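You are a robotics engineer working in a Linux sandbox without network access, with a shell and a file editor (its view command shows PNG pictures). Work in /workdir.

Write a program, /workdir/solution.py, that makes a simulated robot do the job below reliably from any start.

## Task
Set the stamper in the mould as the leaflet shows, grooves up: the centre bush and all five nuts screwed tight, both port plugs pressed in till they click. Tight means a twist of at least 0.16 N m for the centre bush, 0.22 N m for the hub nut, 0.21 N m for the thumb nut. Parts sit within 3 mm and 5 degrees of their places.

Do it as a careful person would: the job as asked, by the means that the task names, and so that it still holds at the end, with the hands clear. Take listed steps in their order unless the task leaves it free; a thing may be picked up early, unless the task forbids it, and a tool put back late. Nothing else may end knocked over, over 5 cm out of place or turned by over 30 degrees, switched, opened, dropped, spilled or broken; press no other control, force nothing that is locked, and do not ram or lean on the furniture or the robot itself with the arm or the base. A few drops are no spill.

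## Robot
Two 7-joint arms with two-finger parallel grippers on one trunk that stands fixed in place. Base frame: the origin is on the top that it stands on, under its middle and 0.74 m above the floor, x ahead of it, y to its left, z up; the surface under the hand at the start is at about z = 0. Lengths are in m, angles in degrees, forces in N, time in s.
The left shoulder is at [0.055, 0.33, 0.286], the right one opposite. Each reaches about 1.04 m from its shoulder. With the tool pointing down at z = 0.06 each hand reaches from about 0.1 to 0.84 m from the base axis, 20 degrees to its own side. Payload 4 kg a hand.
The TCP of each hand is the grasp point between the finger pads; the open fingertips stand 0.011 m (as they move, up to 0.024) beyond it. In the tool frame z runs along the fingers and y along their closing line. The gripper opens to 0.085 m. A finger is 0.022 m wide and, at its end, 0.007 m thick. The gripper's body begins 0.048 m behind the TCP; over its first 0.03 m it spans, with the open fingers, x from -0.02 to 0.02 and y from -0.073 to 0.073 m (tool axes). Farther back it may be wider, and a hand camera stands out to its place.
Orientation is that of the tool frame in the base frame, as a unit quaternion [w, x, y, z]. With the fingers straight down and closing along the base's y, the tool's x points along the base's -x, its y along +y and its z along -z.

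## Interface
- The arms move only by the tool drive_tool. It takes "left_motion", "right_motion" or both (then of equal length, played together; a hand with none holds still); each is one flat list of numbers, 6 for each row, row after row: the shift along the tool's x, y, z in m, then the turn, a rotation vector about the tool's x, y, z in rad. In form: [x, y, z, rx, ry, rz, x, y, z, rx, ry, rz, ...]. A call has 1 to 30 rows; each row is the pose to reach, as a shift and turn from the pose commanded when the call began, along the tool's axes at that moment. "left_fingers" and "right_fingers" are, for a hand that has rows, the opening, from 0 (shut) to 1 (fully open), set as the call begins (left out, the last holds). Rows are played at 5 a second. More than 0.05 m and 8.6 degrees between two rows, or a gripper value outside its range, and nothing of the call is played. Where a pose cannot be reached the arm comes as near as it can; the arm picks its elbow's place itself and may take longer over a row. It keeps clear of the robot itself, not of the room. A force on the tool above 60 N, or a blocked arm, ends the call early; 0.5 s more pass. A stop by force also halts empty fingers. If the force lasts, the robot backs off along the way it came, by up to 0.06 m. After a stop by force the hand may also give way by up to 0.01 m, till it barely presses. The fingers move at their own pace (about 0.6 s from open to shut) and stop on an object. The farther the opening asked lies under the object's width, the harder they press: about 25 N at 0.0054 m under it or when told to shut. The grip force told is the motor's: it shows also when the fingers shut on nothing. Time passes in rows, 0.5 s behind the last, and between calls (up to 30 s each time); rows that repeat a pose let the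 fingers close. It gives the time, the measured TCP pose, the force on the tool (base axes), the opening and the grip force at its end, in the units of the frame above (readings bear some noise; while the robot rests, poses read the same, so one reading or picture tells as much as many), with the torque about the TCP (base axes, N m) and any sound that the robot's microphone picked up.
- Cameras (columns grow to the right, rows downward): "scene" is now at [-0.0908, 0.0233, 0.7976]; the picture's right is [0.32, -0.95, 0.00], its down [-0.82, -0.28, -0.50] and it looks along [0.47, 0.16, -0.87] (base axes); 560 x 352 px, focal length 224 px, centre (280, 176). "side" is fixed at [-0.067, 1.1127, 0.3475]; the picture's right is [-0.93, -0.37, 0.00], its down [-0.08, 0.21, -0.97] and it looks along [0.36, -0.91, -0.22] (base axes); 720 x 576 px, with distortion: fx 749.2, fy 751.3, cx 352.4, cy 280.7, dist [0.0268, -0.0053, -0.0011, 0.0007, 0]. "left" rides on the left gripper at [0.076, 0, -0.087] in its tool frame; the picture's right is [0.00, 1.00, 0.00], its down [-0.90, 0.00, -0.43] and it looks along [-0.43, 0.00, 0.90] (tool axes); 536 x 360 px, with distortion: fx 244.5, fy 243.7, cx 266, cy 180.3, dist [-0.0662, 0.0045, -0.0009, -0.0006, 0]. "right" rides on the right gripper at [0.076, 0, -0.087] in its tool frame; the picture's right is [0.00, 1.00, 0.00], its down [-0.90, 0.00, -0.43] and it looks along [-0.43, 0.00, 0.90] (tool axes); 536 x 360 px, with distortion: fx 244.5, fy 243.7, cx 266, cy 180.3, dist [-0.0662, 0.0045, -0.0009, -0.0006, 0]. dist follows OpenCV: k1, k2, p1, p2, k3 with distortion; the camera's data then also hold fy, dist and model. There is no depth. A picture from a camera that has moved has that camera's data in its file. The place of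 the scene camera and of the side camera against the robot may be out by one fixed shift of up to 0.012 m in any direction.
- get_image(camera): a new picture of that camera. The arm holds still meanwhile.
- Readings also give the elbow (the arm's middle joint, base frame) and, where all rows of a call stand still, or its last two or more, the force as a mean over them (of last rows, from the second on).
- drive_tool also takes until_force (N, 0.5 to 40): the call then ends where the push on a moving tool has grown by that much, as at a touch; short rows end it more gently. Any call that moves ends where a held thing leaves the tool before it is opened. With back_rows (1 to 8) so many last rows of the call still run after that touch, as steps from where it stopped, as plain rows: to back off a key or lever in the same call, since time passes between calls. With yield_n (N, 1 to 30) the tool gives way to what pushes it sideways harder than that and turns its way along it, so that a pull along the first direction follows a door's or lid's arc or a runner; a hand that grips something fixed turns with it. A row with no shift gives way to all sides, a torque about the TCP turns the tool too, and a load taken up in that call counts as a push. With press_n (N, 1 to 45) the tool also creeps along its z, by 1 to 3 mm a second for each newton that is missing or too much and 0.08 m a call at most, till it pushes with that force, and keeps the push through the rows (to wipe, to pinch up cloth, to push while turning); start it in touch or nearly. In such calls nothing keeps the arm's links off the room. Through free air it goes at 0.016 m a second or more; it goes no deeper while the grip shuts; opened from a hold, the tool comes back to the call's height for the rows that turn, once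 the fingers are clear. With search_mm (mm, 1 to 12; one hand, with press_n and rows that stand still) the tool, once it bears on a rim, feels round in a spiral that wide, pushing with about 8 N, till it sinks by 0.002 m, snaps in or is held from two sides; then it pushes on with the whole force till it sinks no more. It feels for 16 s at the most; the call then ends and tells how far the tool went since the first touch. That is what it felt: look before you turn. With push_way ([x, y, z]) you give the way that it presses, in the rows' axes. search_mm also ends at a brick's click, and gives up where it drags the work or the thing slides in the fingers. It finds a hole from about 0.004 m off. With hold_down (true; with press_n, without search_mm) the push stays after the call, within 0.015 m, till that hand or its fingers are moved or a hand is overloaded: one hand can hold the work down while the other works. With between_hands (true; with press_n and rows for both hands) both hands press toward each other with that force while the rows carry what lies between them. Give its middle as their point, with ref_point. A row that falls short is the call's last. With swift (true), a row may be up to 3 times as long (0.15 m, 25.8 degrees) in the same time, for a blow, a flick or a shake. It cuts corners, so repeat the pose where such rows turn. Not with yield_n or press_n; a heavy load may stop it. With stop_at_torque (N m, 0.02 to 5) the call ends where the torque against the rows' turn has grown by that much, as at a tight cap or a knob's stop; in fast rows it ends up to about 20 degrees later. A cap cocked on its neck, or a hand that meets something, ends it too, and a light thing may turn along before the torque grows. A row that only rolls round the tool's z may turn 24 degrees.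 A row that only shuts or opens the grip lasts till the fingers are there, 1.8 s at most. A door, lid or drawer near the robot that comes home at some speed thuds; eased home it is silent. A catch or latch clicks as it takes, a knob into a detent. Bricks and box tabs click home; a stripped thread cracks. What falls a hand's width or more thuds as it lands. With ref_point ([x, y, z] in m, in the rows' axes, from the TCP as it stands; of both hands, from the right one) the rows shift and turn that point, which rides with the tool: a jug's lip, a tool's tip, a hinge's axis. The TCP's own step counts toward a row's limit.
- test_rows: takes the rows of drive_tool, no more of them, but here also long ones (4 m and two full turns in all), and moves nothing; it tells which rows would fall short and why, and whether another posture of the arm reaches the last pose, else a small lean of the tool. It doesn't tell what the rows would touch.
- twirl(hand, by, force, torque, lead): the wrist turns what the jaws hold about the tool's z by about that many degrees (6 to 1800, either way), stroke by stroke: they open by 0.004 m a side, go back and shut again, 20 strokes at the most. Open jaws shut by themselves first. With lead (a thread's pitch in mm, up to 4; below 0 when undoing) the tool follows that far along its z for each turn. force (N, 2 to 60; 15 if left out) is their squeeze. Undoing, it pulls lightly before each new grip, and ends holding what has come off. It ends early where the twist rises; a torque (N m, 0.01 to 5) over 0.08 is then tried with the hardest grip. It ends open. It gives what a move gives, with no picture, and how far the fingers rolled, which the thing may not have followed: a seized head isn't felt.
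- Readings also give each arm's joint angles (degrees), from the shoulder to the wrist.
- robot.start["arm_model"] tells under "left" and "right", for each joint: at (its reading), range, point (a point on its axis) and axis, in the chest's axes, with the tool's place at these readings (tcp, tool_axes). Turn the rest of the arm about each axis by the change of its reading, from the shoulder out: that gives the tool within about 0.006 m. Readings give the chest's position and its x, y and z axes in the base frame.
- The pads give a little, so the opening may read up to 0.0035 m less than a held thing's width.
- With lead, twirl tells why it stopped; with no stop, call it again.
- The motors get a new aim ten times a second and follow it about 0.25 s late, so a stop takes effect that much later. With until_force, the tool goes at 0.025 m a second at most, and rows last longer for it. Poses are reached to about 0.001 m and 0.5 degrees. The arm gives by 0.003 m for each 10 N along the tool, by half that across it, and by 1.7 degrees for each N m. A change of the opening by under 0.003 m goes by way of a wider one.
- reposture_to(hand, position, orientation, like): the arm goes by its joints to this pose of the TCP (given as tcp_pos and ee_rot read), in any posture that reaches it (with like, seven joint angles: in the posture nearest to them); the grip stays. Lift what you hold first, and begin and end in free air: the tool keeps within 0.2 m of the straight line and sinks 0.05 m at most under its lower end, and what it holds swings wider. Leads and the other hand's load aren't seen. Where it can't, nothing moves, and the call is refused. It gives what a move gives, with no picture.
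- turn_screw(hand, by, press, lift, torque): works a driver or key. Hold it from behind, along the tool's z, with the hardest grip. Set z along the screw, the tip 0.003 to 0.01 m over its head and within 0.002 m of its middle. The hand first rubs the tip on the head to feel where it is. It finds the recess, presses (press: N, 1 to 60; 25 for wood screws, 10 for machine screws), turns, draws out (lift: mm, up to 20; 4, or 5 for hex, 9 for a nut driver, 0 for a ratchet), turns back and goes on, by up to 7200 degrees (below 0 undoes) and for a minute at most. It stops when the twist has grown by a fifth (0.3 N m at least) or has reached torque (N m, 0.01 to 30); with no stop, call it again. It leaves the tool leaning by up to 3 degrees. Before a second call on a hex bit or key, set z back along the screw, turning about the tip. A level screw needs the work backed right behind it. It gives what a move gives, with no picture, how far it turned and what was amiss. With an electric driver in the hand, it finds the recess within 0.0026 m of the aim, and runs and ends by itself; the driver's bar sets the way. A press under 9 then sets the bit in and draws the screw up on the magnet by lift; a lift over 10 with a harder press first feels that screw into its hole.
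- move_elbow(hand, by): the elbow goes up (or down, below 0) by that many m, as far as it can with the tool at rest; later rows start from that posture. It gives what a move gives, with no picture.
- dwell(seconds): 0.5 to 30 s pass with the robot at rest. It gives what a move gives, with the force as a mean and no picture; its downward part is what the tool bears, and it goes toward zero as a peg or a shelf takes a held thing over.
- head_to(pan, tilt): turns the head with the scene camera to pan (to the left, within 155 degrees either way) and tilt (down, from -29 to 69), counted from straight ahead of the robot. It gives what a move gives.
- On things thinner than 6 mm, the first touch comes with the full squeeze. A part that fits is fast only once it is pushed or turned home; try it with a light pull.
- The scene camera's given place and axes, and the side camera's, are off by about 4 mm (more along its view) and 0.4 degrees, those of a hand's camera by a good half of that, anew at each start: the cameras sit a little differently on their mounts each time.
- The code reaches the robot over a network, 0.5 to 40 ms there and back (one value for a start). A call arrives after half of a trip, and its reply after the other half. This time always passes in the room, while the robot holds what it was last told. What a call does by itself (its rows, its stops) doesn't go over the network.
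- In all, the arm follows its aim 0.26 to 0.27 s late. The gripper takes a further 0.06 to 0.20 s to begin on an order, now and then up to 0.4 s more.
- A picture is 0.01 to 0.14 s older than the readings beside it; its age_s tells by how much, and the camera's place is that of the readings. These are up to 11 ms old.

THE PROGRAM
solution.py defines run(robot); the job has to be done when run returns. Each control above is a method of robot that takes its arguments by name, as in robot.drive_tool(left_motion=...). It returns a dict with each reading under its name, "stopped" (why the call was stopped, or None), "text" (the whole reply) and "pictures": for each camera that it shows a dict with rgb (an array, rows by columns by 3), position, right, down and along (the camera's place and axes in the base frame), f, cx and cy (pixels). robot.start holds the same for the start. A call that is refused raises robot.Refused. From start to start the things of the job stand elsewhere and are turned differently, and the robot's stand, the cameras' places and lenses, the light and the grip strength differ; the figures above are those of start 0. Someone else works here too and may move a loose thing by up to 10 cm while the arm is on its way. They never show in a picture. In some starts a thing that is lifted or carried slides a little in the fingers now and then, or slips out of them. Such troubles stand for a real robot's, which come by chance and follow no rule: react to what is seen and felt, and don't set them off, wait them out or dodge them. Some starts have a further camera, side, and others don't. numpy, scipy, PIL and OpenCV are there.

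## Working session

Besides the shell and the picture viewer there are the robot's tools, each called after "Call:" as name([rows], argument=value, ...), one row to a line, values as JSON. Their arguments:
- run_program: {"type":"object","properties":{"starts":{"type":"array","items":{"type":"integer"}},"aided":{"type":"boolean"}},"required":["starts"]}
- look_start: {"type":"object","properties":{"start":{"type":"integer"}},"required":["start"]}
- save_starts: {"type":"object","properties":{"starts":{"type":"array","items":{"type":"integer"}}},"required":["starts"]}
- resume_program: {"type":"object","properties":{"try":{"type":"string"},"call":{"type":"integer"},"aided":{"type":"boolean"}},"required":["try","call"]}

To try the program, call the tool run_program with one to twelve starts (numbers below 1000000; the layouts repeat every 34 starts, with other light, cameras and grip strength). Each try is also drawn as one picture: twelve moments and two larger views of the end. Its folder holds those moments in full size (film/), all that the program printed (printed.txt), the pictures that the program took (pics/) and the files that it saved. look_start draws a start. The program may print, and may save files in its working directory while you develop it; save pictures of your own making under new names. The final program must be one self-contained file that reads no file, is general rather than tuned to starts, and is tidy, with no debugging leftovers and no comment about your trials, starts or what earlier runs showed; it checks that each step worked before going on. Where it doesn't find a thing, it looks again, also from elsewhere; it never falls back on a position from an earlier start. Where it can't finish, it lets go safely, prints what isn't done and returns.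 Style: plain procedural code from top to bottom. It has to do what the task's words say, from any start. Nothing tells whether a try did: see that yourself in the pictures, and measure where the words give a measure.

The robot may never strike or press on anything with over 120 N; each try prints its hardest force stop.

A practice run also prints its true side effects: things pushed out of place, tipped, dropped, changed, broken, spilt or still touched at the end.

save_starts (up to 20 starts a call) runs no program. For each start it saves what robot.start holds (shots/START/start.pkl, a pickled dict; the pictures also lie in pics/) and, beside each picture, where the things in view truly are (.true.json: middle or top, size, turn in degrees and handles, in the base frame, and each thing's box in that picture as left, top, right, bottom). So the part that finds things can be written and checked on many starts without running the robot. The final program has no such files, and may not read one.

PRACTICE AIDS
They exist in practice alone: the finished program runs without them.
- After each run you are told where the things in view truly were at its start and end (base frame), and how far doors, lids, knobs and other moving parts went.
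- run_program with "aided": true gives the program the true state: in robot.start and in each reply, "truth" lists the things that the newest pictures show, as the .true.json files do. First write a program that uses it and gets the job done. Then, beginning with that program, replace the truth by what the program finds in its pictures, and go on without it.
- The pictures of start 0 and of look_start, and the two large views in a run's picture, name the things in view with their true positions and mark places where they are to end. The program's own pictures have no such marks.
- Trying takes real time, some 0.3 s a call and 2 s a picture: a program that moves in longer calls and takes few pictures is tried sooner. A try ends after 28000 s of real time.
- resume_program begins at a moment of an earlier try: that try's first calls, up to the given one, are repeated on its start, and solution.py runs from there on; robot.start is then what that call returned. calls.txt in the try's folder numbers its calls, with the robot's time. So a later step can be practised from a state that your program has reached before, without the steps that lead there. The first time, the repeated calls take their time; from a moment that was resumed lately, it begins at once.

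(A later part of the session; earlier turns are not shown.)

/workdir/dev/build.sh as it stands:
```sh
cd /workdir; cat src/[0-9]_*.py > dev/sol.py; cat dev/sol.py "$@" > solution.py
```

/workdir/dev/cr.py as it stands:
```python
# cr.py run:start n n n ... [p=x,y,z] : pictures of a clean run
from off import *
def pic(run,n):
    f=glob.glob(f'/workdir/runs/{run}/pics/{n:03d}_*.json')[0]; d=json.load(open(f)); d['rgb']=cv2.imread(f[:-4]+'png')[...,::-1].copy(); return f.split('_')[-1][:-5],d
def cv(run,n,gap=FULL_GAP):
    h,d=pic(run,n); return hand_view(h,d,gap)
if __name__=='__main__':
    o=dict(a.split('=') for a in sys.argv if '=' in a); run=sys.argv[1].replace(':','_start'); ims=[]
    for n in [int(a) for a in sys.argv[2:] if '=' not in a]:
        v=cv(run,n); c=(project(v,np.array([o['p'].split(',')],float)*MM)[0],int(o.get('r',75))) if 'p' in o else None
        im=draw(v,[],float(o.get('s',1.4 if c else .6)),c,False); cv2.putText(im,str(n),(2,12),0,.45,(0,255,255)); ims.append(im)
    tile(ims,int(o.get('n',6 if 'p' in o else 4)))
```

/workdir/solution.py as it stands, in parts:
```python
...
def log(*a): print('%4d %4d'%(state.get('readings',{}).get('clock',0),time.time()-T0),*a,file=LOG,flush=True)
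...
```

```bash
cd /workdir; sh dev/build.sh; for r in runs/037_*; do echo "## $r"; grep -E "=====|FAKE|grip now|pick_up ->|put ->|socketed ->|measure_grip|SLIP|left the" $r/log.txt | cut -c1-170; done
```

```text
## runs/037_start123
 118  439 ===== pillar (85, 135)
 156  462 FAKE SLIDE 0.028 late
 161  465  pick_up -> True p=[174.7 234.4 139.1] F=[-0.8  0.4 -2.1] M=[0. 1. 0.] gap=21.9 g=39.6
 171  476   measure_grip #97 0.31 c=[443.6 -34.5 119.5] tilt 1/0 err=[ 0.6 -0.5 27.5] d=[0.  0.  0.5] 0.8deg
 171  476   grip now [ 9.5 -0.1 26.2] c=[443.2 -33.7  91.9] tilt 2/0 err=[ 0.2  0.3 -0.1]
 181  485  put -> True
 181  485 ===== pillar (85, -135)
 190  492 FAKE SLIDE 0.012 at lift
 194  498   measure_grip #114 0.31 c=[187.2 181.2  83.2] tilt 0/0 err=[ 0.2  0.2 12.2] d=[-0.5  0.  -0.1] 0.5deg
 194  498   grip now [ 3.  -0.  11.9] c=[187.  181.4  70.8] tilt 1/0 err=[ 0.   0.4 -0.2]
 194  498  pick_up -> True p=[189.6 178.3 110.7] F=[ 0.4  0.6 -2.6] M=[ 1. -3.  2.] gap=21.1 g=39.9
 204  507   measure_grip #118 0.64 c=[ 446.5 -303.9  122. ] tilt 1/1 err=[-0.5 -0.9 -1. ] d=[-0.7 -0.   0.9] 0.6deg
 204  507   grip now [-1.1  0.   1. ] c=[ 446.4 -304.2  121.9] tilt 1/1 err=[-0.6 -1.2 -1.1]
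 216  518  put -> True
## runs/037_start136
 107  417 ===== pillar (85, 135)
 144  437 FAKE SLIDE 0.012 at lift
 149  442   measure_grip #86 0.35 c=[238.  636.4  81. ] tilt 1/0 err=[ 2.   1.4 10. ] d=[ 3.  -0.   0.7] 0.9deg
 149  442   grip now [ 0.3 -0.1 13.5] c=[235.3 634.6  68.6] tilt 1/0 err=[-0.7 -0.4 -2.4]
 149  442  pick_up -> True p=[235.3 634.4 108.4] F=[ 0.  -0.4 -2.1] M=[-3.  1. -2.] gap=22.0 g=19.4
 155  447   measure_grip #89 0.70 c=[445.5 364.5 121.9] tilt 0/1 err=[-0.5  0.5 -2.1] d=[-0.  -0.   0.5] 0.4deg
 155  448   grip now [-0.4 -0.   0.5] c=[445.1 364.9 122.4] tilt 0/1 err=[-0.9  0.9 -1.6]
 167  457  put -> True
 167  458 ===== pillar (85, -135)
 175  465 FAKE SLIDE 0.022 late
 180  469  pick_up -> True p=[224.5 578.7 132. ] F=[ 0.  -0.7 -2.5] M=[ 1. -2. -1.] gap=21.5 g=19.7
 190  478   measure_grip #109 0.25 c=[446.7  95.  119.7] tilt 6/0 err=[ 2.7 -3.  19.7] d=[ 2.3 -0.   2. ] 5.7deg
 190  478   grip now [-1.2 -0.  21.2] c=[444.8  97.9 100.9] tilt 0/0 err=[ 0.8 -0.1  0.9]
 201  487  put -> True
## runs/037_start138
 117  423 ===== pillar (85, 135)
 154  447 FAKE SLIDE 0.012 at lift
 158  452   measure_grip #91 0.25 c=[201.1 266.4  82.4] tilt 3/0 err=[-0.9  1.4 11.4] d=[2.9 0.  0.5] 2.6deg
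 158  452   grip now [-0.4 -0.  14.2] c=[201.3 262.4  68.9] tilt 1/0 err=[-0.7 -2.6 -2.1]
 158  452  pick_up -> True p=[201.  264.2 109.2] F=[-0.6 -0.2 -2.6] M=[ 0. -3. -1.] gap=22.0 g=23.3
 167  460   measure_grip #95 0.73 c=[441.7 -35.9 121.8] tilt 0/1 err=[-2.3 -1.9 -2.2] d=[-0.   0.  -0.2] 0.5deg
 167  460   grip now [-0.4  0.  -0.2] c=[441.5 -35.8 121.9] tilt 0/1 err=[-2.5 -1.8 -2.1]
 179  470  put -> True
 179  471 ===== pillar (85, -135)
 187  477 FAKE SLIDE 0.028 late
 192  482  pick_up -> True p=[221.  209.2 135.4] F=[ 0.4  0.4 -3.6] M=[ 3.  0. -2.] gap=21.8 g=23.7
 202  491   measure_grip #115 0.23 c=[ 443.2 -303.7  121.2] tilt 10/0 err=[ 1.2  1.3 27.2] d=[2.5 0.  0.5] 9.5deg
 202  492   grip now [-0.9  0.1 29.3] c=[ 439.7 -306.    92.2] tilt 0/0 err=[-2.3 -1.  -1.8]
 212  501  put -> True
## runs/037_start146
 115  430 ===== pillar (85, 135)
 156  456 FAKE SLIDE 0.022 late
 161  461  pick_up -> True p=[234.9 194.8 130.2] F=[ 0.6  0.1 -2.4] M=[ 4. -1.  1.] gap=22.0 g=29.0
 169  468   measure_grip #99 0.26 c=[443.4 -34.5 122. ] tilt 0/0 err=[-1.6  1.5 24. ] d=[-0.4 -0.  -1. ] 0.4deg
 169  468   grip now [ 3.4  0.  24.5] c=[443.  -34.9  96.1] tilt 0/0 err=[-2.   1.1 -1.9]
 198  498   measure_grip #107 0.74 c=[314.4 289.5  96.1] tilt 1/1 err=[-1.6  1.5 -1.9] d=[-0.3 -0.  -1.1] 0.4deg
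 198  498   grip now [-0.   0.  -1.1] c=[313.7 289.6  95.5] tilt 0/1 err=[-2.3  1.6 -2.5]
 234  532  put -> True
 234  532 ===== pillar (85, -135)
 242  539 FAKE SLIDE 0.03 at lift
 246  543   measure_grip #128 0.25 c=[209.5 142.   83.6] tilt 0/0 err=[-0.5  0.  30.6] d=[-0.4 -0.  -0. ] 0.8deg
 246  543   grip now [-5.9  0.1 34.8] c=[210.3 142.9  48.3] tilt 1/0 err=[ 0.3  0.9 -4.7]
 250  546  pick_up -> False p=[210.  142.5 144.2] F=[0.2 0.7 0.4] M=[0. 0. 3.] gap=32.9 g=0.1
 291  579   measure_grip #157 0.64 c=[208.9 141.9  81.2] tilt 0/0 err=[-1.1 -0.1 -0.8] d=[-0.7  0.   0. ] 0.5deg
 291  579   grip now [-0.3  0.   0. ] c=[208.5 141.9  81.1] tilt 1/0 err=[-1.5 -0.1 -0.9]
 291  579  pick_up -> True p=[208.7 142.6 107.9] F=[ 0.5  0.4 -1.8] M=[ 0.  1. -4.] gap=21.8 g=28.6
 301  589   measure_grip #161 0.58 c=[ 441.8 -306.7  122.2] tilt 1/0 err=[-2.2  0.3 -1.8] d=[-0.3 -0.   0.8] 0.3deg
 301  589   grip now [-0.6 -0.   0.8] c=[ 441.3 -306.5  122.4] tilt 0/0 err=[-2.7  0.5 -1.6]
 314  598  put -> True
## runs/037_start147
 127  423 ===== pillar (85, 135)
 165  443 FAKE SLIDE 0.03 at lift
 169  447   measure_grip #96 0.26 c=[237.7 207.   83.9] tilt 1/1 err=[-1.3  0.  30.9] d=[-2.5 -0.  -0.4] 1.0deg
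 169  448   grip now [ 3.7 -0.1 31.6] c=[238.8 206.   51.6] tilt 0/1 err=[-0.2 -1.  -1.4]
 172  451  pick_up -> False p=[239.9 204.9 146.6] F=[ 0.2 -0.2  0.5] M=[ 2.  0. -3.] gap=33.4 g=0.1
 200  476   measure_grip #118 0.56 c=[238.9 207.9  82.3] tilt 0/0 err=[-0.1 -0.1 -0.7] d=[-0.1 -0.   0.1] 0.3deg
 200  476   grip now [-0.3 -0.   0.1] c=[238.5 207.5  82.6] tilt 0/0 err=[-0.5 -0.5 -0.4]
 200  476  pick_up -> True p=[239.4 205.4 109.1] F=[ 0.3  0.1 -2.3] M=[ 2.  2. -2.] gap=21.5 g=22.7
 205  481   measure_grip #121 0.46 c=[444.1 -33.9 123.6] tilt 1/0 err=[ 0.1  0.1 -0.4] d=[-0.5  0.  -0.6] 0.9deg
 205  481   grip now [ 0.2  0.  -0.7] c=[443.8 -33.9 123.9] tilt 1/0 err=[-0.2  0.1 -0.1]
 218  491  put -> True
 218  491 ===== pillar (85, -135)
 225  498 FAKE SLIDE 0.014 late
 230  503  pick_up -> True p=[220.2 151.  119.6] F=[ 0.   0.6 -2. ] M=[-2.  2.  1.] gap=22.1 g=22.3
 240  512   measure_grip #141 0.32 c=[ 447.1 -303.3  118.4] tilt 6/1 err=[ 1.1  0.7 10.4] d=[2.3 0.  2.2] 6.4deg
 240  512   grip now [ 3.7 -0.2 13. ] c=[ 445.5 -304.8  107.7] tilt 0/1 err=[-0.5 -0.8 -0.3]
 273  539   measure_grip #150 0.73 c=[339.8 291.2  98.3] tilt 3/4 err=[-0.2 -0.8 -0.7] d=[ 1.   0.  -0.5] 3.5deg
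 273  539   grip now [ 3.7  0.  -1.4] c=[339.8 290.5  98.4] tilt 3/4 err=[-0.2 -1.5 -0.6]
 301  563  put -> True
## runs/037_start149
 129  443 ===== pillar (85, 135)
 166  464 FAKE SLIDE 0.028 late
 171  469  pick_up -> True p=[243.2 267.4 137.6] F=[ 0.3 -0.6 -2. ] M=[-2. -6.  0.] gap=21.5 g=43.1
 180  478   measure_grip #100 0.36 c=[440.5 -35.  119.1] tilt 4/0 err=[-0.5  0.  24.1] d=[0.2 0.  3.3] 3.6deg
 180  478   grip now [ 6.4 -0.  27.6] c=[439.8 -34.9  94.1] tilt 0/0 err=[-1.2  0.1 -0.9]
 191  487  put -> True
 191  488 ===== pillar (85, -135)
 200  495 FAKE SLIDE 0.03 at lift
 204  501   measure_grip #117 0.14 c=[233.2 211.2  82.6] tilt 1/1 err=[-0.8  1.2 29.6] d=[-0.6 -0.  -0.1] 0.6deg
 204  501   grip now [ 8.2 -0.1 28.2] c=[233.8 211.1  53.2] tilt 0/1 err=[-0.2  1.1  0.2]
 208  504  pick_up -> False p=[235.5 208.7 148.6] F=[ 0.4 -0.7 -0.3] M=[ 1.  1. -2.] gap=32.9 g=0.0
 250  538   measure_grip #147 0.60 c=[232.2 210.4  84.4] tilt 0/0 err=[ 0.2  0.4 -0.6] d=[-0.3  0.   0.1] 0.2deg
 250  538   grip now [-0.5  0.   0.1] c=[232.4 210.5  84.2] tilt 0/0 err=[ 0.4  0.5 -0.8]
 250  538  pick_up -> True p=[232.6 210.1 109.2] F=[ 0.6  0.1 -2.6] M=[-2.  1.  1.] gap=22.0 g=42.8
 260  548   measure_grip #151 0.52 c=[ 441.1 -304.6  121.3] tilt 0/0 err=[-0.9  0.4 -0.7] d=[-0.7 -0.   0.5] 0.2deg
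 260  548   grip now [-0.5  0.   0.5] c=[ 441.1 -304.8  121.4] tilt 0/0 err=[-0.9  0.2 -0.6]
 272  557  put -> True
```

```bash
cd /workdir; dev/T 037_start146 168 235 rd 190 60; echo; dev/T 037_start146 168 235 log 260 30
```

```text
98 169.4 drive_ l travel<go_to_best p [444.2,-36.2,146.0] F [0.6,-0.4,-1.4] M [0.01,0.0,0.03] gap 22.0 J [33,46,-26,74,24,73,18] 
100 171.7 drive_ l lower<put p [445.0,-36.3,127.9] F [0.1,-0.5,-1.2] M [0.01,0.03,0.04] gap 22.0 J [33,47,-26,75,24,71,18] 
101 173.6 drive_ l lower<put p [444.2,-37.2,120.8] F [-1.1,0.2,-2.0] M [0.0,-0.01,-0.05] gap 22.0 J [33,48,-26,75,24,70,18] stopped in (left hand): TOUCH
102 190.8 drive_ l put p [446.5,-38.8,119.6] F [-1.7,1.6,4.9] M [0.15,0.19,0.0] gap 21.5 J [33,48,-25,74,24,70,19] 
104 192.0 drive_ l glide<rise p [447.4,-40.2,130.7] F [-0.6,0.1,-2.1] M [0.0,-0.01,0.02] gap 21.5 J [34,47,-25,73,23,72,19] 
106 198.8 drive_ l travel<go_to_best p [316.3,288.7,144.3] F [-0.1,-0.4,-3.3] M [0.04,0.0,-0.02] gap 21.5 J [-1,15,-16,127,10,47,18] 
109 205.0 drive_ l travel<go_to_best p [447.2,-36.3,170.7] F [0.1,-0.1,-2.9] M [-0.01,0.0,-0.01] gap 21.5 J [34,45,-24,70,20,77,11] 
110 208.0 drive_ l lower<put p [446.8,-36.4,127.2] F [-0.4,0.3,-2.0] M [-0.01,0.01,-0.03] gap 21.5 J [34,47,-23,73,21,71,10] 
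111 209.8 drive_ l lower<put p [445.1,-36.4,118.5] F [-2.1,0.3,-3.3] M [0.02,0.08,-0.03] gap 21.5 J [34,48,-23,74,21,70,10] stopped in (left hand): TOUCH
112 228.0 drive_ l put p [441.3,-34.8,101.2] F [3.5,-1.6,7.3] M [0.0,-0.14,0.0] gap 21.5 J [34,48,-22,77,21,66,8] 
114 230.1 drive_ l glide<socketed p [440.6,-34.7,101.3] F [0.3,-0.7,-2.5] M [-0.02,-0.02,0.01] gap 21.5 J [35,48,-22,78,22,66,8] stopped in (left hand): TOUCH
115 231.4 drive_ l glide<socketed p [443.5,-34.7,101.0] F [-3.2,-1.5,3.6] M [-0.02,0.36,0.03] gap 21.5 J [34,48,-22,77,21,66,9] 
116 232.8 drive_ l set_fingers<let_go p [443.7,-34.5,101.2] F [0.1,0.2,-0.4] M [-0.01,0.0,-0.05] gap 32.7 J [34,48,-22,77,21,66,9] 
117 234.2 drive_ l glide<rise p [444.6,-32.3,144.2] F [0.6,-0.2,-0.1] M [-0.02,-0.02,0.04] gap 32.7 J [34,45,-22,75,20,71,10] 

 169 468 measure_grip #99 0.26 c=[443.4 -34.5 122. ] tilt 0/0 err=[-1.6 1.5 24. ] d=[-0.4 -0. -1. ] 0.4deg
 169 468 grip now [3.4 0. 24.5] c=[443. -34.9 96.1] tilt 0/0 err=[-2. 1.1 -1.9]
 171 472 ! #101 stopped in (left hand): TOUCH
 173 489 ! #102 the left went: [0.0023,-0.0011,-0.0011]
 198 498 measure_grip #107 0.74 c=[314.4 289.5 96.1] tilt 1/1 err=[-1.6 1.5 -1.9] d=[-0.3 -0. -1.1] 0.4deg
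 198 498 grip now [-0. 0. -1.1] c=[313.7 289.6 95.5] tilt 0/1 err=[-2.3 1.6 -2.5]
 208 508 ! #111 stopped in (left hand): TOUCH
 209 525 ! #112 the left went: [-0.0041,0.0016,-0.0006]
 228 528 ! #114 stopped in (left hand): TOUCH
 231 529 let_go foot=7.2 p=[442.6 -34.9 100.8] F=[-3.2 -1.5 3.6] M=[-2. 36. 3.] gap=21.5 g=28.5
 234 532 put -> True
 234 532 glance #118 0.84 c=[443.6 -34.2 53.4] tilt 0/0 err=[-0.4 -0.2 -1.6] 
 234 532 ===== pillar (85,-135)
```

```bash
cd /workdir; dev/T 037_start147 239 302 rd 190 60; echo; dev/T 037_start147 239 302 log 260 30
```

```text
140 240.2 drive_ l travel<go_to_best p [447.0,-301.5,146.0] F [0.2,-0.2,-1.7] M [0.05,0.02,-0.01] gap 22.1 J [53,67,2,24,-17,82,-111] 
142 242.9 drive_ l lower<put p [446.8,-302.4,118.1] F [0.0,-0.3,-1.3] M [0.03,-0.04,0.0] gap 22.1 J [53,68,2,28,-17,79,-110] 
143 244.9 drive_ l lower<put p [447.3,-302.3,110.8] F [-0.5,0.1,-2.1] M [0.05,-0.01,-0.05] gap 22.1 J [53,68,2,28,-17,78,-110] stopped in (left hand): TOUCH
144 262.0 drive_ l put p [450.2,-301.3,110.3] F [-2.2,2.0,7.7] M [0.05,0.15,-0.02] gap 22.1 J [53,68,2,28,-17,78,-109] 
146 263.1 drive_ l glide<rise p [451.6,-299.4,116.6] F [0.2,-0.1,-2.1] M [0.02,-0.03,0.0] gap 22.1 J [53,68,2,27,-17,79,-110] 
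148 268.5 drive_ l travel<go_to_best p [502.5,7.8,194.0] F [0.0,-0.2,-2.1] M [-0.01,0.0,0.04] gap 21.3 J [27,37,0,77,-17,67,-80] 
149 273.6 drive_ l travel<go_to_best p [340.4,293.0,136.4] F [-0.1,-0.8,-1.9] M [0.0,0.04,0.03] gap 21.3 J [-3,18,4,124,-19,48,-39] 
152 279.0 drive_ l travel<go_to_best p [497.1,-5.4,192.0] F [0.8,-0.9,-1.8] M [0.0,0.01,-0.04] gap 21.3 J [28,38,0,76,-19,68,-80] 
153 284.0 drive_ l travel<go_to_best p [445.9,-301.8,156.9] F [1.4,1.3,-2.5] M [0.02,0.01,-0.03] gap 21.3 J [52,66,2,26,-20,82,-109] 
154 286.9 drive_ l lower<put p [447.2,-300.8,114.0] F [0.5,0.3,-2.7] M [0.02,0.0,0.01] gap 21.3 J [51,67,2,31,-20,76,-107] 
155 288.7 drive_ l lower<put p [445.7,-301.5,109.8] F [-0.3,-0.1,-2.6] M [0.06,-0.02,0.02] gap 21.3 J [52,67,2,32,-20,75,-107] stopped in (left hand): TOUCH
156 295.7 drive_ l put p [448.9,-302.1,92.3] F [0.1,0.2,-0.6] M [0.02,0.06,-0.01] gap 21.3 J [50,70,1,28,-21,77,-106] stopped in (left hand): SANK =M
158 297.5 drive_ l glide<socketed p [449.0,-302.5,92.3] F [-1.9,1.2,0.5] M [0.03,0.09,0.03] gap 21.3 J [50,70,1,28,-21,77,-106] stopped in (left hand): TOUCH
159 298.6 drive_ l glide<socketed p [447.3,-301.6,92.0] F [2.4,-0.6,-1.8] M [-0.13,-0.23,0.01] gap 21.3 J [50,69,1,31,-21,75,-106] 
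160 300.1 drive_ l set_fingers<let_go p [445.2,-300.9,92.1] F [0.0,-0.9,-0.5] M [0.0,-0.02,-0.03] gap 32.7 J [50,69,0,31,-21,75,-106] 
161 301.6 drive_ l glide<rise p [442.8,-300.3,148.7] F [0.7,0.5,-0.2] M [-0.03,0.01,-0.01] gap 32.7 J [51,67,1,26,-21,82,-109] 

 240 512 measure_grip #141 0.32 c=[447.1 -303.3 118.4] tilt 6/1 err=[1.1 0.7 10.4] d=[2.3 0. 2.2] 6.4deg
 240 512 grip now [3.7 -0.2 13. ] c=[445.5 -304.8 107.7] tilt 0/1 err=[-0.5 -0.8 -0.3]
 242 515 ! #143 stopped in (left hand): TOUCH
 244 528 ! #144 the left went: [0.0028,0.0012,-0.0008]
 273 539 measure_grip #150 0.73 c=[339.8 291.2 98.3] tilt 3/4 err=[-0.2 -0.8 -0.7] d=[1. 0. -0.5] 3.5deg
 273 539 grip now [3.7 0. -1.4] c=[339.8 290.5 98.4] tilt 3/4 err=[-0.2 -1.5 -0.6]
 286 551 ! #155 stopped in (left hand): TOUCH
 288 557 ! #156 the left went: [0.0027,0.0,-0.0177] | stopped in (left hand): SANK =M
 295 560 ! #158 stopped in (left hand): TOUCH
 298 561 let_go foot=9.3 p=[447.5 -302.4 92.2] F=[2.4 -0.6 -1.8] M=[-13. -23. 1.] gap=21.3 g=22.9
 301 563 put -> True
 301 563 glance #162 0.87 c=[443.7 -305.8 53.7] tilt 0/0 err=[-0.3 -0.8 -1.3] 
```

```bash
cd /workdir; sh dev/build.sh; grep -c "DEV\|log(" solution.py; cp solution.py keep/solution_038.py; rm -rf keep/src_038; cp -r src keep/src_038; python3 -m pyflakes solution.py 2>&1 | head; awk 'length>120' solution.py | wc -l
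```

```text
2
python3.13: No module named pyflakes
0
```

Call:
run_program(starts=[154,155,156,157,158,159,160,161,162,163])

```text
start 154: the program ran to its end; ended at 1812 s after 617 calls; force stops 0; side effects: none; picture: runs/038_start154/film.png
truly, at the start (base frame, m): guide pillar middle [0.231, 0.468, 0.053], turned 88.0 degrees; guide pillar middle [0.23, 0.408, 0.053], turned 88.0 degrees; nickel stamper middle [0.474, 0.369, 0.051], turned 95.0 degrees; centre pin middle [0.228, 0.348, 0.042], turned 88.0 degrees; clamp ring middle [0.485, -0.313, 0.031], turned -95.0 degrees; spacer sleeve middle [0.18, 0.419, 0.042], turned 88.0 degrees; spacer sleeve middle [0.178, 0.369, 0.042], turned 88.0 degrees; spacer sleeve middle [0.177, 0.319, 0.042], turned 88.0 degrees; spacer sleeve middle [0.175, 0.27, 0.042], turned 88.0 degrees; centre bush middle [0.22, 0.299, 0.053], turned 101.0 degrees; hub nut middle [0.29, -0.21, 0.033], turned 90.0 degrees; thumb nut middle [0.229, -0.19, 0.034], turned 90.0 degrees; thumb nut middle [0.229, -0.24, 0.034], turned 90.0 degrees; thumb nut middle [0.229, -0.29, 0.034], turned 90.0 degrees; thumb nut middle [0.229, -0.34, 0.034], turned 90.0 degrees; red port plug middle [0.215, -0.132, 0.017], turned 53.0 degrees
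truly, at the end (base frame, m): guide pillar middle [0.445, 0.165, 0.055], turned 18.0 degrees; guide pillar middle [0.444, -0.105, 0.055], turned 15.0 degrees; nickel stamper middle [0.358, 0.03, 0.065], turned 44.0 degrees; centre pin middle [0.359, 0.03, 0.066], turned 98.0 degrees; clamp ring middle [0.359, 0.031, 0.065], turned -90.0 degrees; spacer sleeve middle [0.277, 0.112, 0.044], turned 98.0 degrees; spacer sleeve middle [0.441, -0.052, 0.044], turned 37.0 degrees; spacer sleeve middle [0.277, -0.053, 0.044], turned 118.0 degrees; spacer sleeve middle [0.441, 0.113, 0.044], turned 141.0 degrees; centre bush middle [0.359, 0.03, 0.055], turned 73.0 degrees; hub nut middle [0.359, 0.03, 0.078], turned 94.0 degrees; thumb nut middle [0.441, 0.112, 0.079], turned 1.0 degrees; thumb nut middle [0.277, -0.052, 0.079], turned 93.0 degrees; thumb nut middle [0.441, -0.052, 0.079], turned 100.0 degrees; thumb nut middle [0.277, 0.112, 0.079], turned 97.0 degrees; red port plug middle [0.314, 0.165, 0.031], turned -58.0 degrees
The stamper is set.

start 155: the program ran to its end; ended at 1716 s after 558 calls; force stops 0; side effects: none; picture: runs/038_start155/film.png
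truly, at the start (base frame, m): guide pillar middle [0.22, 0.416, 0.053], turned 91.0 degrees; guide pillar middle [0.221, 0.356, 0.053], turned 91.0 degrees; nickel stamper middle [0.414, 0.301, 0.051], turned 111.0 degrees; centre pin middle [0.222, 0.296, 0.042], turned 91.0 degrees; clamp ring middle [0.444, -0.29, 0.031], turned -84.0 degrees; spacer sleeve middle [0.171, 0.365, 0.042], turned 91.0 degrees; spacer sleeve middle [0.172, 0.315, 0.042], turned 91.0 degrees; spacer sleeve middle [0.173, 0.265, 0.042], turned 91.0 degrees; spacer sleeve middle [0.174, 0.215, 0.042], turned 91.0 degrees; centre bush middle [0.226, 0.226, 0.053], turned 91.0 degrees; hub nut middle [0.272, -0.27, 0.033], turned -157.0 degrees; thumb nut middle [0.218, -0.266, 0.034], turned 85.0 degrees; thumb nut middle [0.214, -0.316, 0.034], turned 85.0 degrees; thumb nut middle [0.21, -0.366, 0.034], turned 85.0 degrees; thumb nut middle [0.206, -0.415, 0.034], turned 85.0 degrees; red port plug middle [0.132, -0.099, 0.017], turned 99.0 degrees
truly, at the end (base frame, m): guide pillar middle [0.444, 0.115, 0.055], turned 21.0 degrees; guide pillar middle [0.444, -0.155, 0.055], turned 42.0 degrees; nickel stamper middle [0.359, -0.02, 0.065], turned 60.0 degrees; centre pin middle [0.359, -0.02, 0.066], turned 67.0 degrees; clamp ring middle [0.36, -0.02, 0.065], turned 0.0 degrees; spacer sleeve middle [0.277, 0.062, 0.044], turned 61.0 degrees; spacer sleeve middle [0.442, -0.102, 0.044], turned 41.0 degrees; spacer sleeve middle [0.277, -0.101, 0.044], turned 142.0 degrees; spacer sleeve middle [0.441, 0.063, 0.044], turned 61.0 degrees; centre bush middle [0.359, -0.02, 0.055], turned 73.0 degrees; hub nut middle [0.359, -0.02, 0.078], turned -173.0 degrees; thumb nut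 middle [0.441, 0.062, 0.079], turned 106.0 degrees; thumb nut middle [0.277, -0.102, 0.079], turned 90.0 degrees; thumb nut middle [0.441, -0.102, 0.079], turned 88.0 degrees; thumb nut middle [0.277, 0.062, 0.079], turned 126.0 degrees; red port plug middle [0.314, 0.115, 0.031], turned 90.0 degrees
The stamper is set.

start 156: the program ran to its end; ended at 1830 s after 606 calls; force stops 0; side effects: none; picture: runs/038_start156/film.png
truly, at the start (base frame, m): guide pillar middle [0.244, 0.678, 0.053], turned 105.0 degrees; guide pillar middle [0.259, 0.62, 0.053], turned 105.0 degrees; nickel stamper middle [0.456, 0.525, 0.051], turned 91.0 degrees; centre pin middle [0.274, 0.562, 0.042], turned 105.0 degrees; clamp ring middle [0.377, -0.061, 0.031], turned -101.0 degrees; spacer sleeve middle [0.208, 0.617, 0.042], turned 105.0 degrees; spacer sleeve middle [0.221, 0.569, 0.042], turned 105.0 degrees; spacer sleeve middle [0.234, 0.52, 0.042], turned 105.0 degrees; spacer sleeve middle [0.247, 0.472, 0.042], turned 105.0 degrees; centre bush middle [0.28, 0.506, 0.053], turned -151.0 degrees; hub nut middle [0.172, -0.037, 0.033], turned 95.0 degrees; thumb nut middle [0.116, 0.009, 0.034], turned 95.0 degrees; thumb nut middle [0.12, -0.041, 0.034], turned 95.0 degrees; thumb nut middle [0.124, -0.091, 0.034], turned 95.0 degrees; thumb nut middle [0.128, -0.141, 0.034], turned 95.0 degrees; red port plug middle [0.105, -0.228, 0.028], turned -173.0 degrees
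truly, at the end (base frame, m): guide pillar middle [0.444, 0.365, 0.055], turned 65.0 degrees; guide pillar middle [0.445, 0.095, 0.055], turned 17.0 degrees; nickel stamper middle [0.359, 0.23, 0.065], turned 51.0 degrees; centre pin middle [0.359, 0.23, 0.066], turned 35.0 degrees; clamp ring middle [0.359, 0.229, 0.065], turned -90.0 degrees; spacer sleeve middle [0.278, 0.312, 0.044], turned 44.0 degrees; spacer sleeve middle [0.441, 0.147, 0.044], turned 15.0 degrees; spacer sleeve middle [0.277, 0.147, 0.044], turned 53.0 degrees; spacer sleeve middle [0.442, 0.312, 0.044], turned 106.0 degrees; centre bush middle [0.359, 0.23, 0.055], turned 150.0 degrees; hub nut middle [0.359, 0.23, 0.078], turned 116.0 degrees; thumb nut middle [0.441, 0.312, 0.079], turned 147.0 degrees; thumb nut middle [0.277, 0.148, 0.079], turned 121.0 degrees; thumb nut middle [0.441, 0.148, 0.079], turned 117.0 degrees; thumb nut middle [0.277, 0.312, 0.079], turned 118.0 degrees; red port plug middle [0.314, 0.365, 0.031], turned 155.0 degrees
The stamper is set.

start 157: the program ran to its end; ended at 1891 s after 654 calls; force stops 0; side effects: none; picture: runs/038_start157/film.png
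truly, at the start (base frame, m): guide pillar middle [0.172, 0.238, 0.053], turned 104.0 degrees; guide pillar middle [0.186, 0.18, 0.053], turned 104.0 degrees; nickel stamper middle [0.447, 0.191, 0.051], turned 110.0 degrees; centre pin middle [0.201, 0.122, 0.042], turned 104.0 degrees; clamp ring middle [0.455, -0.528, 0.031], turned -94.0 degrees; spacer sleeve middle [0.135, 0.178, 0.042], turned 104.0 degrees; spacer sleeve middle [0.147, 0.129, 0.042], turned 104.0 degrees; spacer sleeve middle [0.159, 0.081, 0.042], turned 104.0 degrees; spacer sleeve middle [0.171, 0.032, 0.042], turned 104.0 degrees; centre bush middle [0.219, 0.054, 0.053], turned 104.0 degrees; hub nut middle [0.281, -0.44, 0.033], turned 90.0 degrees; thumb nut middle [0.229, -0.39, 0.034], turned 90.0 degrees; thumb nut middle [0.229, -0.44, 0.034], turned 90.0 degrees; thumb nut middle [0.229, -0.49, 0.034], turned 90.0 degrees; thumb nut middle [0.229, -0.54, 0.034], turned 90.0 degrees; red port plug middle [0.181, -0.393, 0.017], turned -127.0 degrees
truly, at the end (base frame, m): guide pillar middle [0.444, -0.034, 0.055], turned 64.0 degrees; guide pillar middle [0.444, -0.304, 0.055], turned -5.0 degrees; nickel stamper middle [0.358, -0.17, 0.065], turned 79.0 degrees; centre pin middle [0.359, -0.17, 0.066], turned 57.0 degrees; clamp ring middle [0.359, -0.17, 0.065], turned -90.0 degrees; spacer sleeve middle [0.277, -0.087, 0.044], turned 75.0 degrees; spacer sleeve middle [0.277, -0.252, 0.044], turned 54.0 degrees; spacer sleeve middle [0.442, -0.088, 0.044], turned 108.0 degrees; centre bush middle [0.359, -0.17, 0.055], turned 60.0 degrees; hub nut middle [0.359, -0.17, 0.078], turned 49.0 degrees; thumb nut middle [0.441, -0.088, 0.079], turned 146.0 degrees; thumb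 nut middle [0.277, -0.252, 0.079], turned 73.0 degrees; thumb nut middle [0.441, -0.252, 0.079], turned 111.0 degrees; thumb nut middle [0.277, -0.088, 0.079], turned 163.0 degrees; red port plug middle [0.314, -0.035, 0.031], turned -57.0 degrees; blue port plug middle [0.314, -0.305, 0.031], turned 81.0 degrees
The stamper is set.

start 158: the program ran to its end; ended at 1786 s after 606 calls; force stops 0; side effects: none; picture: runs/038_start158/film.png
truly, at the start (base frame, m): guide pillar middle [0.17, 0.143, 0.053], turned 112.0 degrees; guide pillar middle [0.192, 0.087, 0.053], turned 112.0 degrees; nickel stamper middle [0.445, -0.006, 0.051], turned 97.0 degrees; centre pin middle [0.215, 0.031, 0.042], turned 112.0 degrees; clamp ring middle [0.443, -0.596, 0.031], turned -91.0 degrees; spacer sleeve middle [0.142, 0.078, 0.042], turned 112.0 degrees; spacer sleeve middle [0.161, 0.031, 0.042], turned 112.0 degrees; spacer sleeve middle [0.179, -0.015, 0.042], turned 112.0 degrees; spacer sleeve middle [0.198, -0.062, 0.042], turned 112.0 degrees; centre bush middle [0.242, -0.033, 0.053], turned 112.0 degrees; hub nut middle [0.29, -0.549, 0.033], turned 90.0 degrees; thumb nut middle [0.238, -0.499, 0.034], turned 90.0 degrees; thumb nut middle [0.238, -0.549, 0.034], turned 90.0 degrees; thumb nut middle [0.239, -0.599, 0.034], turned 90.0 degrees; thumb nut middle [0.239, -0.649, 0.034], turned 90.0 degrees; red port plug middle [0.494, -0.443, 0.017], turned 75.0 degrees
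truly, at the end (base frame, m): guide pillar middle [0.444, -0.134, 0.055], turned 61.0 degrees; guide pillar middle [0.444, -0.404, 0.055], turned 2.0 degrees; nickel stamper middle [0.359, -0.27, 0.065], turned 77.0 degrees; centre pin middle [0.359, -0.27, 0.066], turned 64.0 degrees; clamp ring middle [0.359, -0.27, 0.065], turned -90.0 degrees; spacer sleeve middle [0.277, -0.187, 0.044], turned 25.0 degrees; spacer sleeve middle [0.441, -0.353, 0.044], turned 32.0 degrees; spacer sleeve middle [0.277, -0.351, 0.044], turned 106.0 degrees; spacer sleeve middle [0.442, -0.188, 0.044], turned 71.0 degrees; centre bush middle [0.359, -0.27, 0.055], turned 112.0 degrees; hub nut middle [0.359, -0.27, 0.078], turned 77.0 degrees; thumb nut middle [0.441, -0.188, 0.079], turned 105.0 degrees; thumb nut middle [0.277, -0.352, 0.079], turned 113.0 degrees; thumb nut middle [0.441, -0.352, 0.079], turned 130.0 degrees; thumb nut middle [0.277, -0.188, 0.079], turned 167.0 degrees; red port plug middle [0.314, -0.135, 0.031], turned -155.0 degrees
The stamper is set.

start 159: the program ran to its end; ended at 1759 s after 564 calls; force stops 0; side effects: none; picture: runs/038_start159/film.png
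truly, at the start (base frame, m): guide pillar middle [0.244, 0.637, 0.053], turned 66.0 degrees; guide pillar middle [0.22, 0.582, 0.053], turned 66.0 degrees; nickel stamper middle [0.42, 0.484, 0.051], turned 85.0 degrees; centre pin middle [0.196, 0.527, 0.042], turned 66.0 degrees; clamp ring middle [0.411, -0.091, 0.031], turned -95.0 degrees; spacer sleeve middle [0.178, 0.612, 0.042], turned 66.0 degrees; spacer sleeve middle [0.158, 0.566, 0.042], turned 66.0 degrees; spacer sleeve middle [0.138, 0.52, 0.042], turned 66.0 degrees; spacer sleeve middle [0.117, 0.474, 0.042], turned 66.0 degrees; centre bush middle [0.169, 0.463, 0.053], turned 66.0 degrees; hub nut middle [0.191, 0.053, 0.033], turned 103.0 degrees; thumb nut middle [0.129, 0.089, 0.034], turned 103.0 degrees; thumb nut middle [0.14, 0.041, 0.034], turned 103.0 degrees; thumb nut middle [0.151, -0.008, 0.034], turned 103.0 degrees; thumb nut middle [0.163, -0.057, 0.034], turned 103.0 degrees; red port plug middle [0.264, -0.254, 0.017], turned 95.0 degrees
truly, at the end (base frame, m): guide pillar middle [0.444, 0.365, 0.055], turned 35.0 degrees; guide pillar middle [0.444, 0.095, 0.055], turned -26.0 degrees; nickel stamper middle [0.359, 0.23, 0.065], turned 45.0 degrees; centre pin middle [0.359, 0.23, 0.066], turned -14.0 degrees; clamp ring middle [0.36, 0.229, 0.065], turned -90.0 degrees; spacer sleeve middle [0.278, 0.312, 0.044], turned -74.0 degrees; spacer sleeve middle [0.441, 0.147, 0.044], turned -23.0 degrees; spacer sleeve middle [0.277, 0.148, 0.044], turned 15.0 degrees; spacer sleeve middle [0.441, 0.312, 0.044], turned 76.0 degrees; centre bush middle [0.359, 0.23, 0.055], turned -4.0 degrees; hub nut middle [0.359, 0.23, 0.078], turned 77.0 degrees; thumb nut middle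 [0.441, 0.312, 0.079], turned 148.0 degrees; thumb nut middle [0.277, 0.148, 0.079], turned 85.0 degrees; thumb nut middle [0.441, 0.148, 0.079], turned 99.0 degrees; thumb nut middle [0.277, 0.312, 0.079], turned 127.0 degrees; red port plug middle [0.314, 0.365, 0.031], turned 175.0 degrees
The stamper is set.

start 160: the program ran to its end; ended at 1757 s after 599 calls; force stops 0; side effects: none; picture: runs/038_start160/film.png
truly, at the start (base frame, m): guide pillar middle [0.194, 0.169, 0.053], turned 87.0 degrees; guide pillar middle [0.191, 0.109, 0.053], turned 87.0 degrees; nickel stamper middle [0.393, 0.117, 0.051], turned 89.0 degrees; centre pin middle [0.189, 0.049, 0.042], turned 87.0 degrees; clamp ring middle [0.449, -0.48, 0.031], turned -90.0 degrees; spacer sleeve middle [0.142, 0.122, 0.042], turned 87.0 degrees; spacer sleeve middle [0.14, 0.072, 0.042], turned 87.0 degrees; spacer sleeve middle [0.137, 0.022, 0.042], turned 87.0 degrees; spacer sleeve middle [0.135, -0.028, 0.042], turned 87.0 degrees; centre bush middle [0.18, -0.04, 0.053], turned 65.0 degrees; hub nut middle [0.299, -0.431, 0.033], turned 88.0 degrees; thumb nut middle [0.248, -0.38, 0.034], turned 88.0 degrees; thumb nut middle [0.247, -0.43, 0.034], turned 88.0 degrees; thumb nut middle [0.245, -0.48, 0.034], turned 88.0 degrees; thumb nut middle [0.243, -0.53, 0.034], turned 88.0 degrees; red port plug middle [0.355, -0.649, 0.017], turned -78.0 degrees
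truly, at the end (base frame, m): guide pillar middle [0.444, -0.034, 0.055], turned 48.0 degrees; guide pillar middle [0.445, -0.305, 0.055], turned -4.0 degrees; nickel stamper middle [0.359, -0.17, 0.065], turned 59.0 degrees; centre pin middle [0.359, -0.17, 0.066], turned 61.0 degrees; clamp ring middle [0.36, -0.169, 0.065], turned 0.0 degrees; spacer sleeve middle [0.277, -0.087, 0.044], turned 28.0 degrees; spacer sleeve middle [0.442, -0.252, 0.044], turned 17.0 degrees; spacer sleeve middle [0.277, -0.252, 0.044], turned 97.0 degrees; spacer sleeve middle [0.441, -0.087, 0.044], turned 7.0 degrees; centre bush middle [0.359, -0.17, 0.055], turned 73.0 degrees; hub nut middle [0.359, -0.17, 0.078], turned 109.0 degrees; thumb nut middle [0.441, -0.088, 0.079], turned 114.0 degrees; thumb nut middle [0.277, -0.252, 0.079], turned 122.0 degrees; thumb nut middle [0.441, -0.252, 0.079], turned 112.0 degrees; thumb nut middle [0.277, -0.088, 0.079], turned -166.0 degrees; red port plug middle [0.314, -0.035, 0.031], turned 170.0 degrees
The stamper is set.

start 161: the program ran to its end; ended at 1818 s after 593 calls; force stops 0; side effects: none; picture: runs/038_start161/film.png
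truly, at the start (base frame, m): guide pillar middle [0.188, 0.169, 0.053], turned 106.0 degrees; guide pillar middle [0.205, 0.112, 0.053], turned 106.0 degrees; nickel stamper middle [0.443, 0.061, 0.051], turned 80.0 degrees; centre pin middle [0.222, 0.054, 0.042], turned 106.0 degrees; clamp ring middle [0.46, -0.619, 0.031], turned -81.0 degrees; spacer sleeve middle [0.154, 0.107, 0.042], turned 106.0 degrees; spacer sleeve middle [0.168, 0.059, 0.042], turned 106.0 degrees; spacer sleeve middle [0.182, 0.011, 0.042], turned 106.0 degrees; spacer sleeve middle [0.197, -0.037, 0.042], turned 106.0 degrees; centre bush middle [0.244, -0.013, 0.053], turned 106.0 degrees; hub nut middle [0.252, -0.686, 0.033], turned 113.0 degrees; thumb nut middle [0.156, -0.5, 0.034], turned 111.0 degrees; thumb nut middle [0.174, -0.547, 0.034], turned 111.0 degrees; thumb nut middle [0.192, -0.594, 0.034], turned 111.0 degrees; thumb nut middle [0.21, -0.64, 0.034], turned 111.0 degrees; red port plug middle [0.318, -0.559, 0.011], turned 117.0 degrees
truly, at the end (base frame, m): guide pillar middle [0.444, -0.134, 0.055], turned 56.0 degrees; guide pillar middle [0.444, -0.404, 0.055], turned -4.0 degrees; nickel stamper middle [0.36, -0.27, 0.065], turned 50.0 degrees; centre pin middle [0.359, -0.27, 0.066], turned 56.0 degrees; clamp ring middle [0.36, -0.269, 0.065], turned -90.0 degrees; spacer sleeve middle [0.278, -0.188, 0.044], turned 35.0 degrees; spacer sleeve middle [0.441, -0.352, 0.044], turned 27.0 degrees; spacer sleeve middle [0.277, -0.351, 0.044], turned 116.0 degrees; spacer sleeve middle [0.442, -0.188, 0.044], turned 56.0 degrees; centre bush middle [0.359, -0.27, 0.055], turned 110.0 degrees; hub nut middle [0.359, -0.27, 0.078], turned 130.0 degrees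; thumb nut middle [0.441, -0.188, 0.079], turned 122.0 degrees; thumb nut middle [0.277, -0.352, 0.079], turned 156.0 degrees; thumb nut middle [0.441, -0.352, 0.079], turned 144.0 degrees; thumb nut middle [0.277, -0.188, 0.079], turned -162.0 degrees; red port plug middle [0.314, -0.135, 0.031], turned -9.0 degrees
The stamper is set.

start 162: the program ran to its end; ended at 1843 s after 625 calls; force stops 0; side effects: none; picture: runs/038_start162/film.png
truly, at the start (base frame, m): guide pillar middle [0.293, 0.476, 0.053], turned 84.0 degrees; guide pillar middle [0.286, 0.416, 0.053], turned 84.0 degrees; nickel stamper middle [0.486, 0.365, 0.051], turned 93.0 degrees; centre pin middle [0.28, 0.357, 0.042], turned 84.0 degrees; clamp ring middle [0.449, -0.28, 0.031], turned -90.0 degrees; spacer sleeve middle [0.238, 0.431, 0.042], turned 84.0 degrees; spacer sleeve middle [0.232, 0.382, 0.042], turned 84.0 degrees; spacer sleeve middle [0.227, 0.332, 0.042], turned 84.0 degrees; spacer sleeve middle [0.222, 0.282, 0.042], turned 84.0 degrees; centre bush middle [0.277, 0.307, 0.053], turned 2.0 degrees; hub nut middle [0.258, -0.268, 0.033], turned 104.0 degrees; thumb nut middle [0.195, -0.232, 0.034], turned 104.0 degrees; thumb nut middle [0.207, -0.281, 0.034], turned 104.0 degrees; thumb nut middle [0.219, -0.329, 0.034], turned 104.0 degrees; thumb nut middle [0.231, -0.378, 0.034], turned 104.0 degrees; red port plug middle [0.37, -0.515, 0.017], turned -130.0 degrees
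truly, at the end (base frame, m): guide pillar middle [0.445, 0.165, 0.055], turned 13.0 degrees; guide pillar middle [0.445, -0.105, 0.055], turned 11.0 degrees; nickel stamper middle [0.36, 0.03, 0.065], turned 42.0 degrees; centre pin middle [0.359, 0.03, 0.066], turned 27.0 degrees; clamp ring middle [0.359, 0.03, 0.065], turned -90.0 degrees; spacer sleeve middle [0.277, 0.112, 0.044], turned 9.0 degrees; spacer sleeve middle [0.441, -0.052, 0.044], turned -10.0 degrees; spacer sleeve middle [0.278, -0.052, 0.044], turned 64.0 degrees; spacer sleeve middle [0.441, 0.112, 0.044], turned 54.0 degrees; centre bush middle [0.359, 0.03, 0.055], turned -36.0 degrees; hub nut middle [0.359, 0.03, 0.078], turned 103.0 degrees; thumb nut middle [0.441, 0.112, 0.079], turned 133.0 degrees; thumb nut middle [0.277, -0.052, 0.079], turned 114.0 degrees; thumb nut middle [0.441, -0.052, 0.079], turned 118.0 degrees; thumb nut middle [0.277, 0.112, 0.079], turned 112.0 degrees; red port plug middle [0.314, 0.165, 0.031], turned -1.0 degrees
The stamper is set.

start 163: the program ran to its end; ended at 1774 s after 587 calls; force stops 0; side effects: none; picture: runs/038_start163/film.png
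truly, at the start (base frame, m): guide pillar middle [0.235, 0.335, 0.053], turned 93.0 degrees; guide pillar middle [0.238, 0.275, 0.053], turned 93.0 degrees; nickel stamper middle [0.471, 0.273, 0.051], turned 94.0 degrees; centre pin middle [0.241, 0.215, 0.042], turned 93.0 degrees; clamp ring middle [0.434, -0.379, 0.031], turned -91.0 degrees; spacer sleeve middle [0.188, 0.282, 0.042], turned 93.0 degrees; spacer sleeve middle [0.19, 0.233, 0.042], turned 93.0 degrees; spacer sleeve middle [0.193, 0.183, 0.042], turned 93.0 degrees; spacer sleeve middle [0.196, 0.133, 0.042], turned 93.0 degrees; centre bush middle [0.181, 0.337, 0.053], turned 131.0 degrees; hub nut middle [0.265, -0.336, 0.033], turned 84.0 degrees; thumb nut middle [0.219, -0.281, 0.034], turned 84.0 degrees; thumb nut middle [0.214, -0.33, 0.034], turned 84.0 degrees; thumb nut middle [0.208, -0.38, 0.034], turned 84.0 degrees; thumb nut middle [0.202, -0.43, 0.034], turned 84.0 degrees; red port plug middle [0.188, -0.179, 0.017], turned 153.0 degrees
truly, at the end (base frame, m): guide pillar middle [0.444, 0.065, 0.055], turned 64.0 degrees; guide pillar middle [0.444, -0.205, 0.055], turned 74.0 degrees; nickel stamper middle [0.359, -0.07, 0.065], turned 44.0 degrees; centre pin middle [0.359, -0.07, 0.066], turned 68.0 degrees; clamp ring middle [0.36, -0.069, 0.065], turned 0.0 degrees; spacer sleeve middle [0.278, 0.012, 0.044], turned 53.0 degrees; spacer sleeve middle [0.441, -0.153, 0.044], turned -11.0 degrees; spacer sleeve middle [0.277, -0.152, 0.044], turned 142.0 degrees; centre bush middle [0.359, -0.07, 0.055], turned 70.0 degrees; hub nut middle [0.359, -0.07, 0.078], turned 68.0 degrees; thumb nut middle [0.441, 0.012, 0.079], turned 95.0 degrees; thumb nut middle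 [0.277, -0.152, 0.079], turned 76.0 degrees; thumb nut middle [0.441, -0.152, 0.079], turned 81.0 degrees; thumb nut middle [0.277, 0.012, 0.079], turned 172.0 degrees; red port plug middle [0.314, 0.065, 0.031], turned -158.0 degrees; blue port plug middle [0.314, -0.205, 0.031], turned 9.0 degrees
The stamper is set.
```

```bash
cd /workdir; grep -n "DEV\|log(" solution.py; cd dev; python3 blue.py 038 154:.359,.03 155:.359,-.02 156:.359,.23 157:.359,-.17 158:.359,-.27 159:.359,.23 160:.359,-.17 161:.359,-.27 162:.359,.03 163:.359,-.07 2>&1 | tail -22; cat blue.py | head -30; cat Q | head -30
```

```text
692:    level = np.log(smooth + 6)
695:    mat = np.median(level[on_mat], 0) if on_mat.mean() > 0.02 else np.log([94, 113, 96])
Traceback (most recent call last):
  File "/workdir/dev/blue.py", line 9, in <module>
    v=cv(run,n,0.0)
  File "/workdir/dev/cr.py", line 6, in cv
    h,d=pic(run,n); return hand_view(h,d,gap)
                           ~~~~~~~~~^^^^^^^^^
  File "/workdir/dev/sol.py", line 734, in hand_view
    view = make_view(picture, camera_pose(picture) @ state[hand]['camera error'])
                                                     ~~~~~^^^^^^
KeyError: 'scene'
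# blue.py run start:mx,my ... : last picture of the blue plug, with its measured foot height
from cr import *
ims=[]
for a in sys.argv[2:]:
    s,m=a.split(':'); run=f'{sys.argv[1]}_start{s}'; m=np.array(m.split(','),float); p=np.r_[m+[-45,-135],44]*MM
    N=sorted(int(f.split('/')[-1].split('_')[0]) for f in glob.glob(f'/workdir/runs/{run}/pics/*.json'))
    got=0
    for n in N[::-1]:
        v=cv(run,n,0.0)
        if length(v['tool'][:3,3]-p)<.09:
            im=draw(v,[],1.,(project(v,p[None])[0],75),False); cv2.putText(im,f'{s} #{n} tip z {1e3*(v["tool"][2,3]-fingertip(0)):.1f}',(2,12),0,.38,(0,255,255)); ims.append(im); break
    F=cv2.imread(sorted(glob.glob(f'/workdir/runs/{run}/film/*'))[-1]); hsv=cv2.cvtColor(F,cv2.COLOR_BGR2HSV); k=(abs(hsv[...,0].astype(int)-11)<4)&(hsv[...,1]>150)&(hsv[...,2]>120); k[:,:120]=0;k[:,520:]=0; c=np.median(np.argwhere(k),0)
    ims.append(cv2.getRectSubPix(F,(150,150),(float(c[1]),float(c[0]))))
tile(ims,8)
#!/usr/bin/env python3
# dev/Q run:start mx my : a clean run as visits (off the mould: place, pictures; over it: M + place), t = twirl
import json,glob,sys,os,numpy as np
os.chdir('/workdir/runs/'+sys.argv[1].replace(':','_start')); m=np.array(sys.argv[2:4],float)
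F=sorted(glob.glob('pics/*.json'),key=lambda f:int(f[5:].split('_')[0])); V=[]
for f in F:
    n=int(f[5:].split('_')[0]); d=json.load(open(f))
    if 'left' in f or 'right' in f:
        R=np.c_[d['right'],d['down'],d['along']]; M=np.array([[0,-0.90266,-0.43035],[1,0,0],[0,-0.43035,0.90266]]); T=R@M.T; p=(np.array(d['position'])-T@[.0756,0,-.0869])*1e3
        if not V and (p[2]>135 or n<30): continue
        if V and np.hypot(*(V[-1][1]-p)[:2])<45: V[-1][2]+=1
        else: V.append([n,p,1])
print(sys.argv[1],' '.join(f"{n}{'M' if abs(p[0]-m[0])<135 and abs(p[1]-m[1])<175 else ''}({p[0]:.0f},{p[1]:.0f})x{c}" for n,p,c in V))
```

```bash
cd /workdir/dev; cat ends.py; python3 ends.py 038; cp /tmp/m.png /tmp/ends038.png
```

```text
# ends.py run ... : the last film frame, with the first frame's edges on it
from off import *
ims=[]
for r in sum([sorted(glob.glob(f'/workdir/runs/{a}*')) for a in sys.argv[1:]],[]):
    F=sorted(glob.glob(r+'/film/*.png')); a,b=[cv2.imread(f) for f in (F[0],F[-1])]; h,w=a.shape[:2]
    a,b=[cv2.resize(i[int(.2*h):int(.8*h),int(.17*w):int(.87*w)],(392,210),interpolation=cv2.INTER_AREA) for i in (a,b)]
    e=cv2.Canny(cv2.GaussianBlur(a,(0,0),.8),90,200); b[e>0]=b[e>0]*.3+np.array((255,0,255))*.7
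    cv2.putText(b,r.split('/')[-1],(2,14),0,.5,(0,255,255)); ims.append(b)
tile(ims,4)
```

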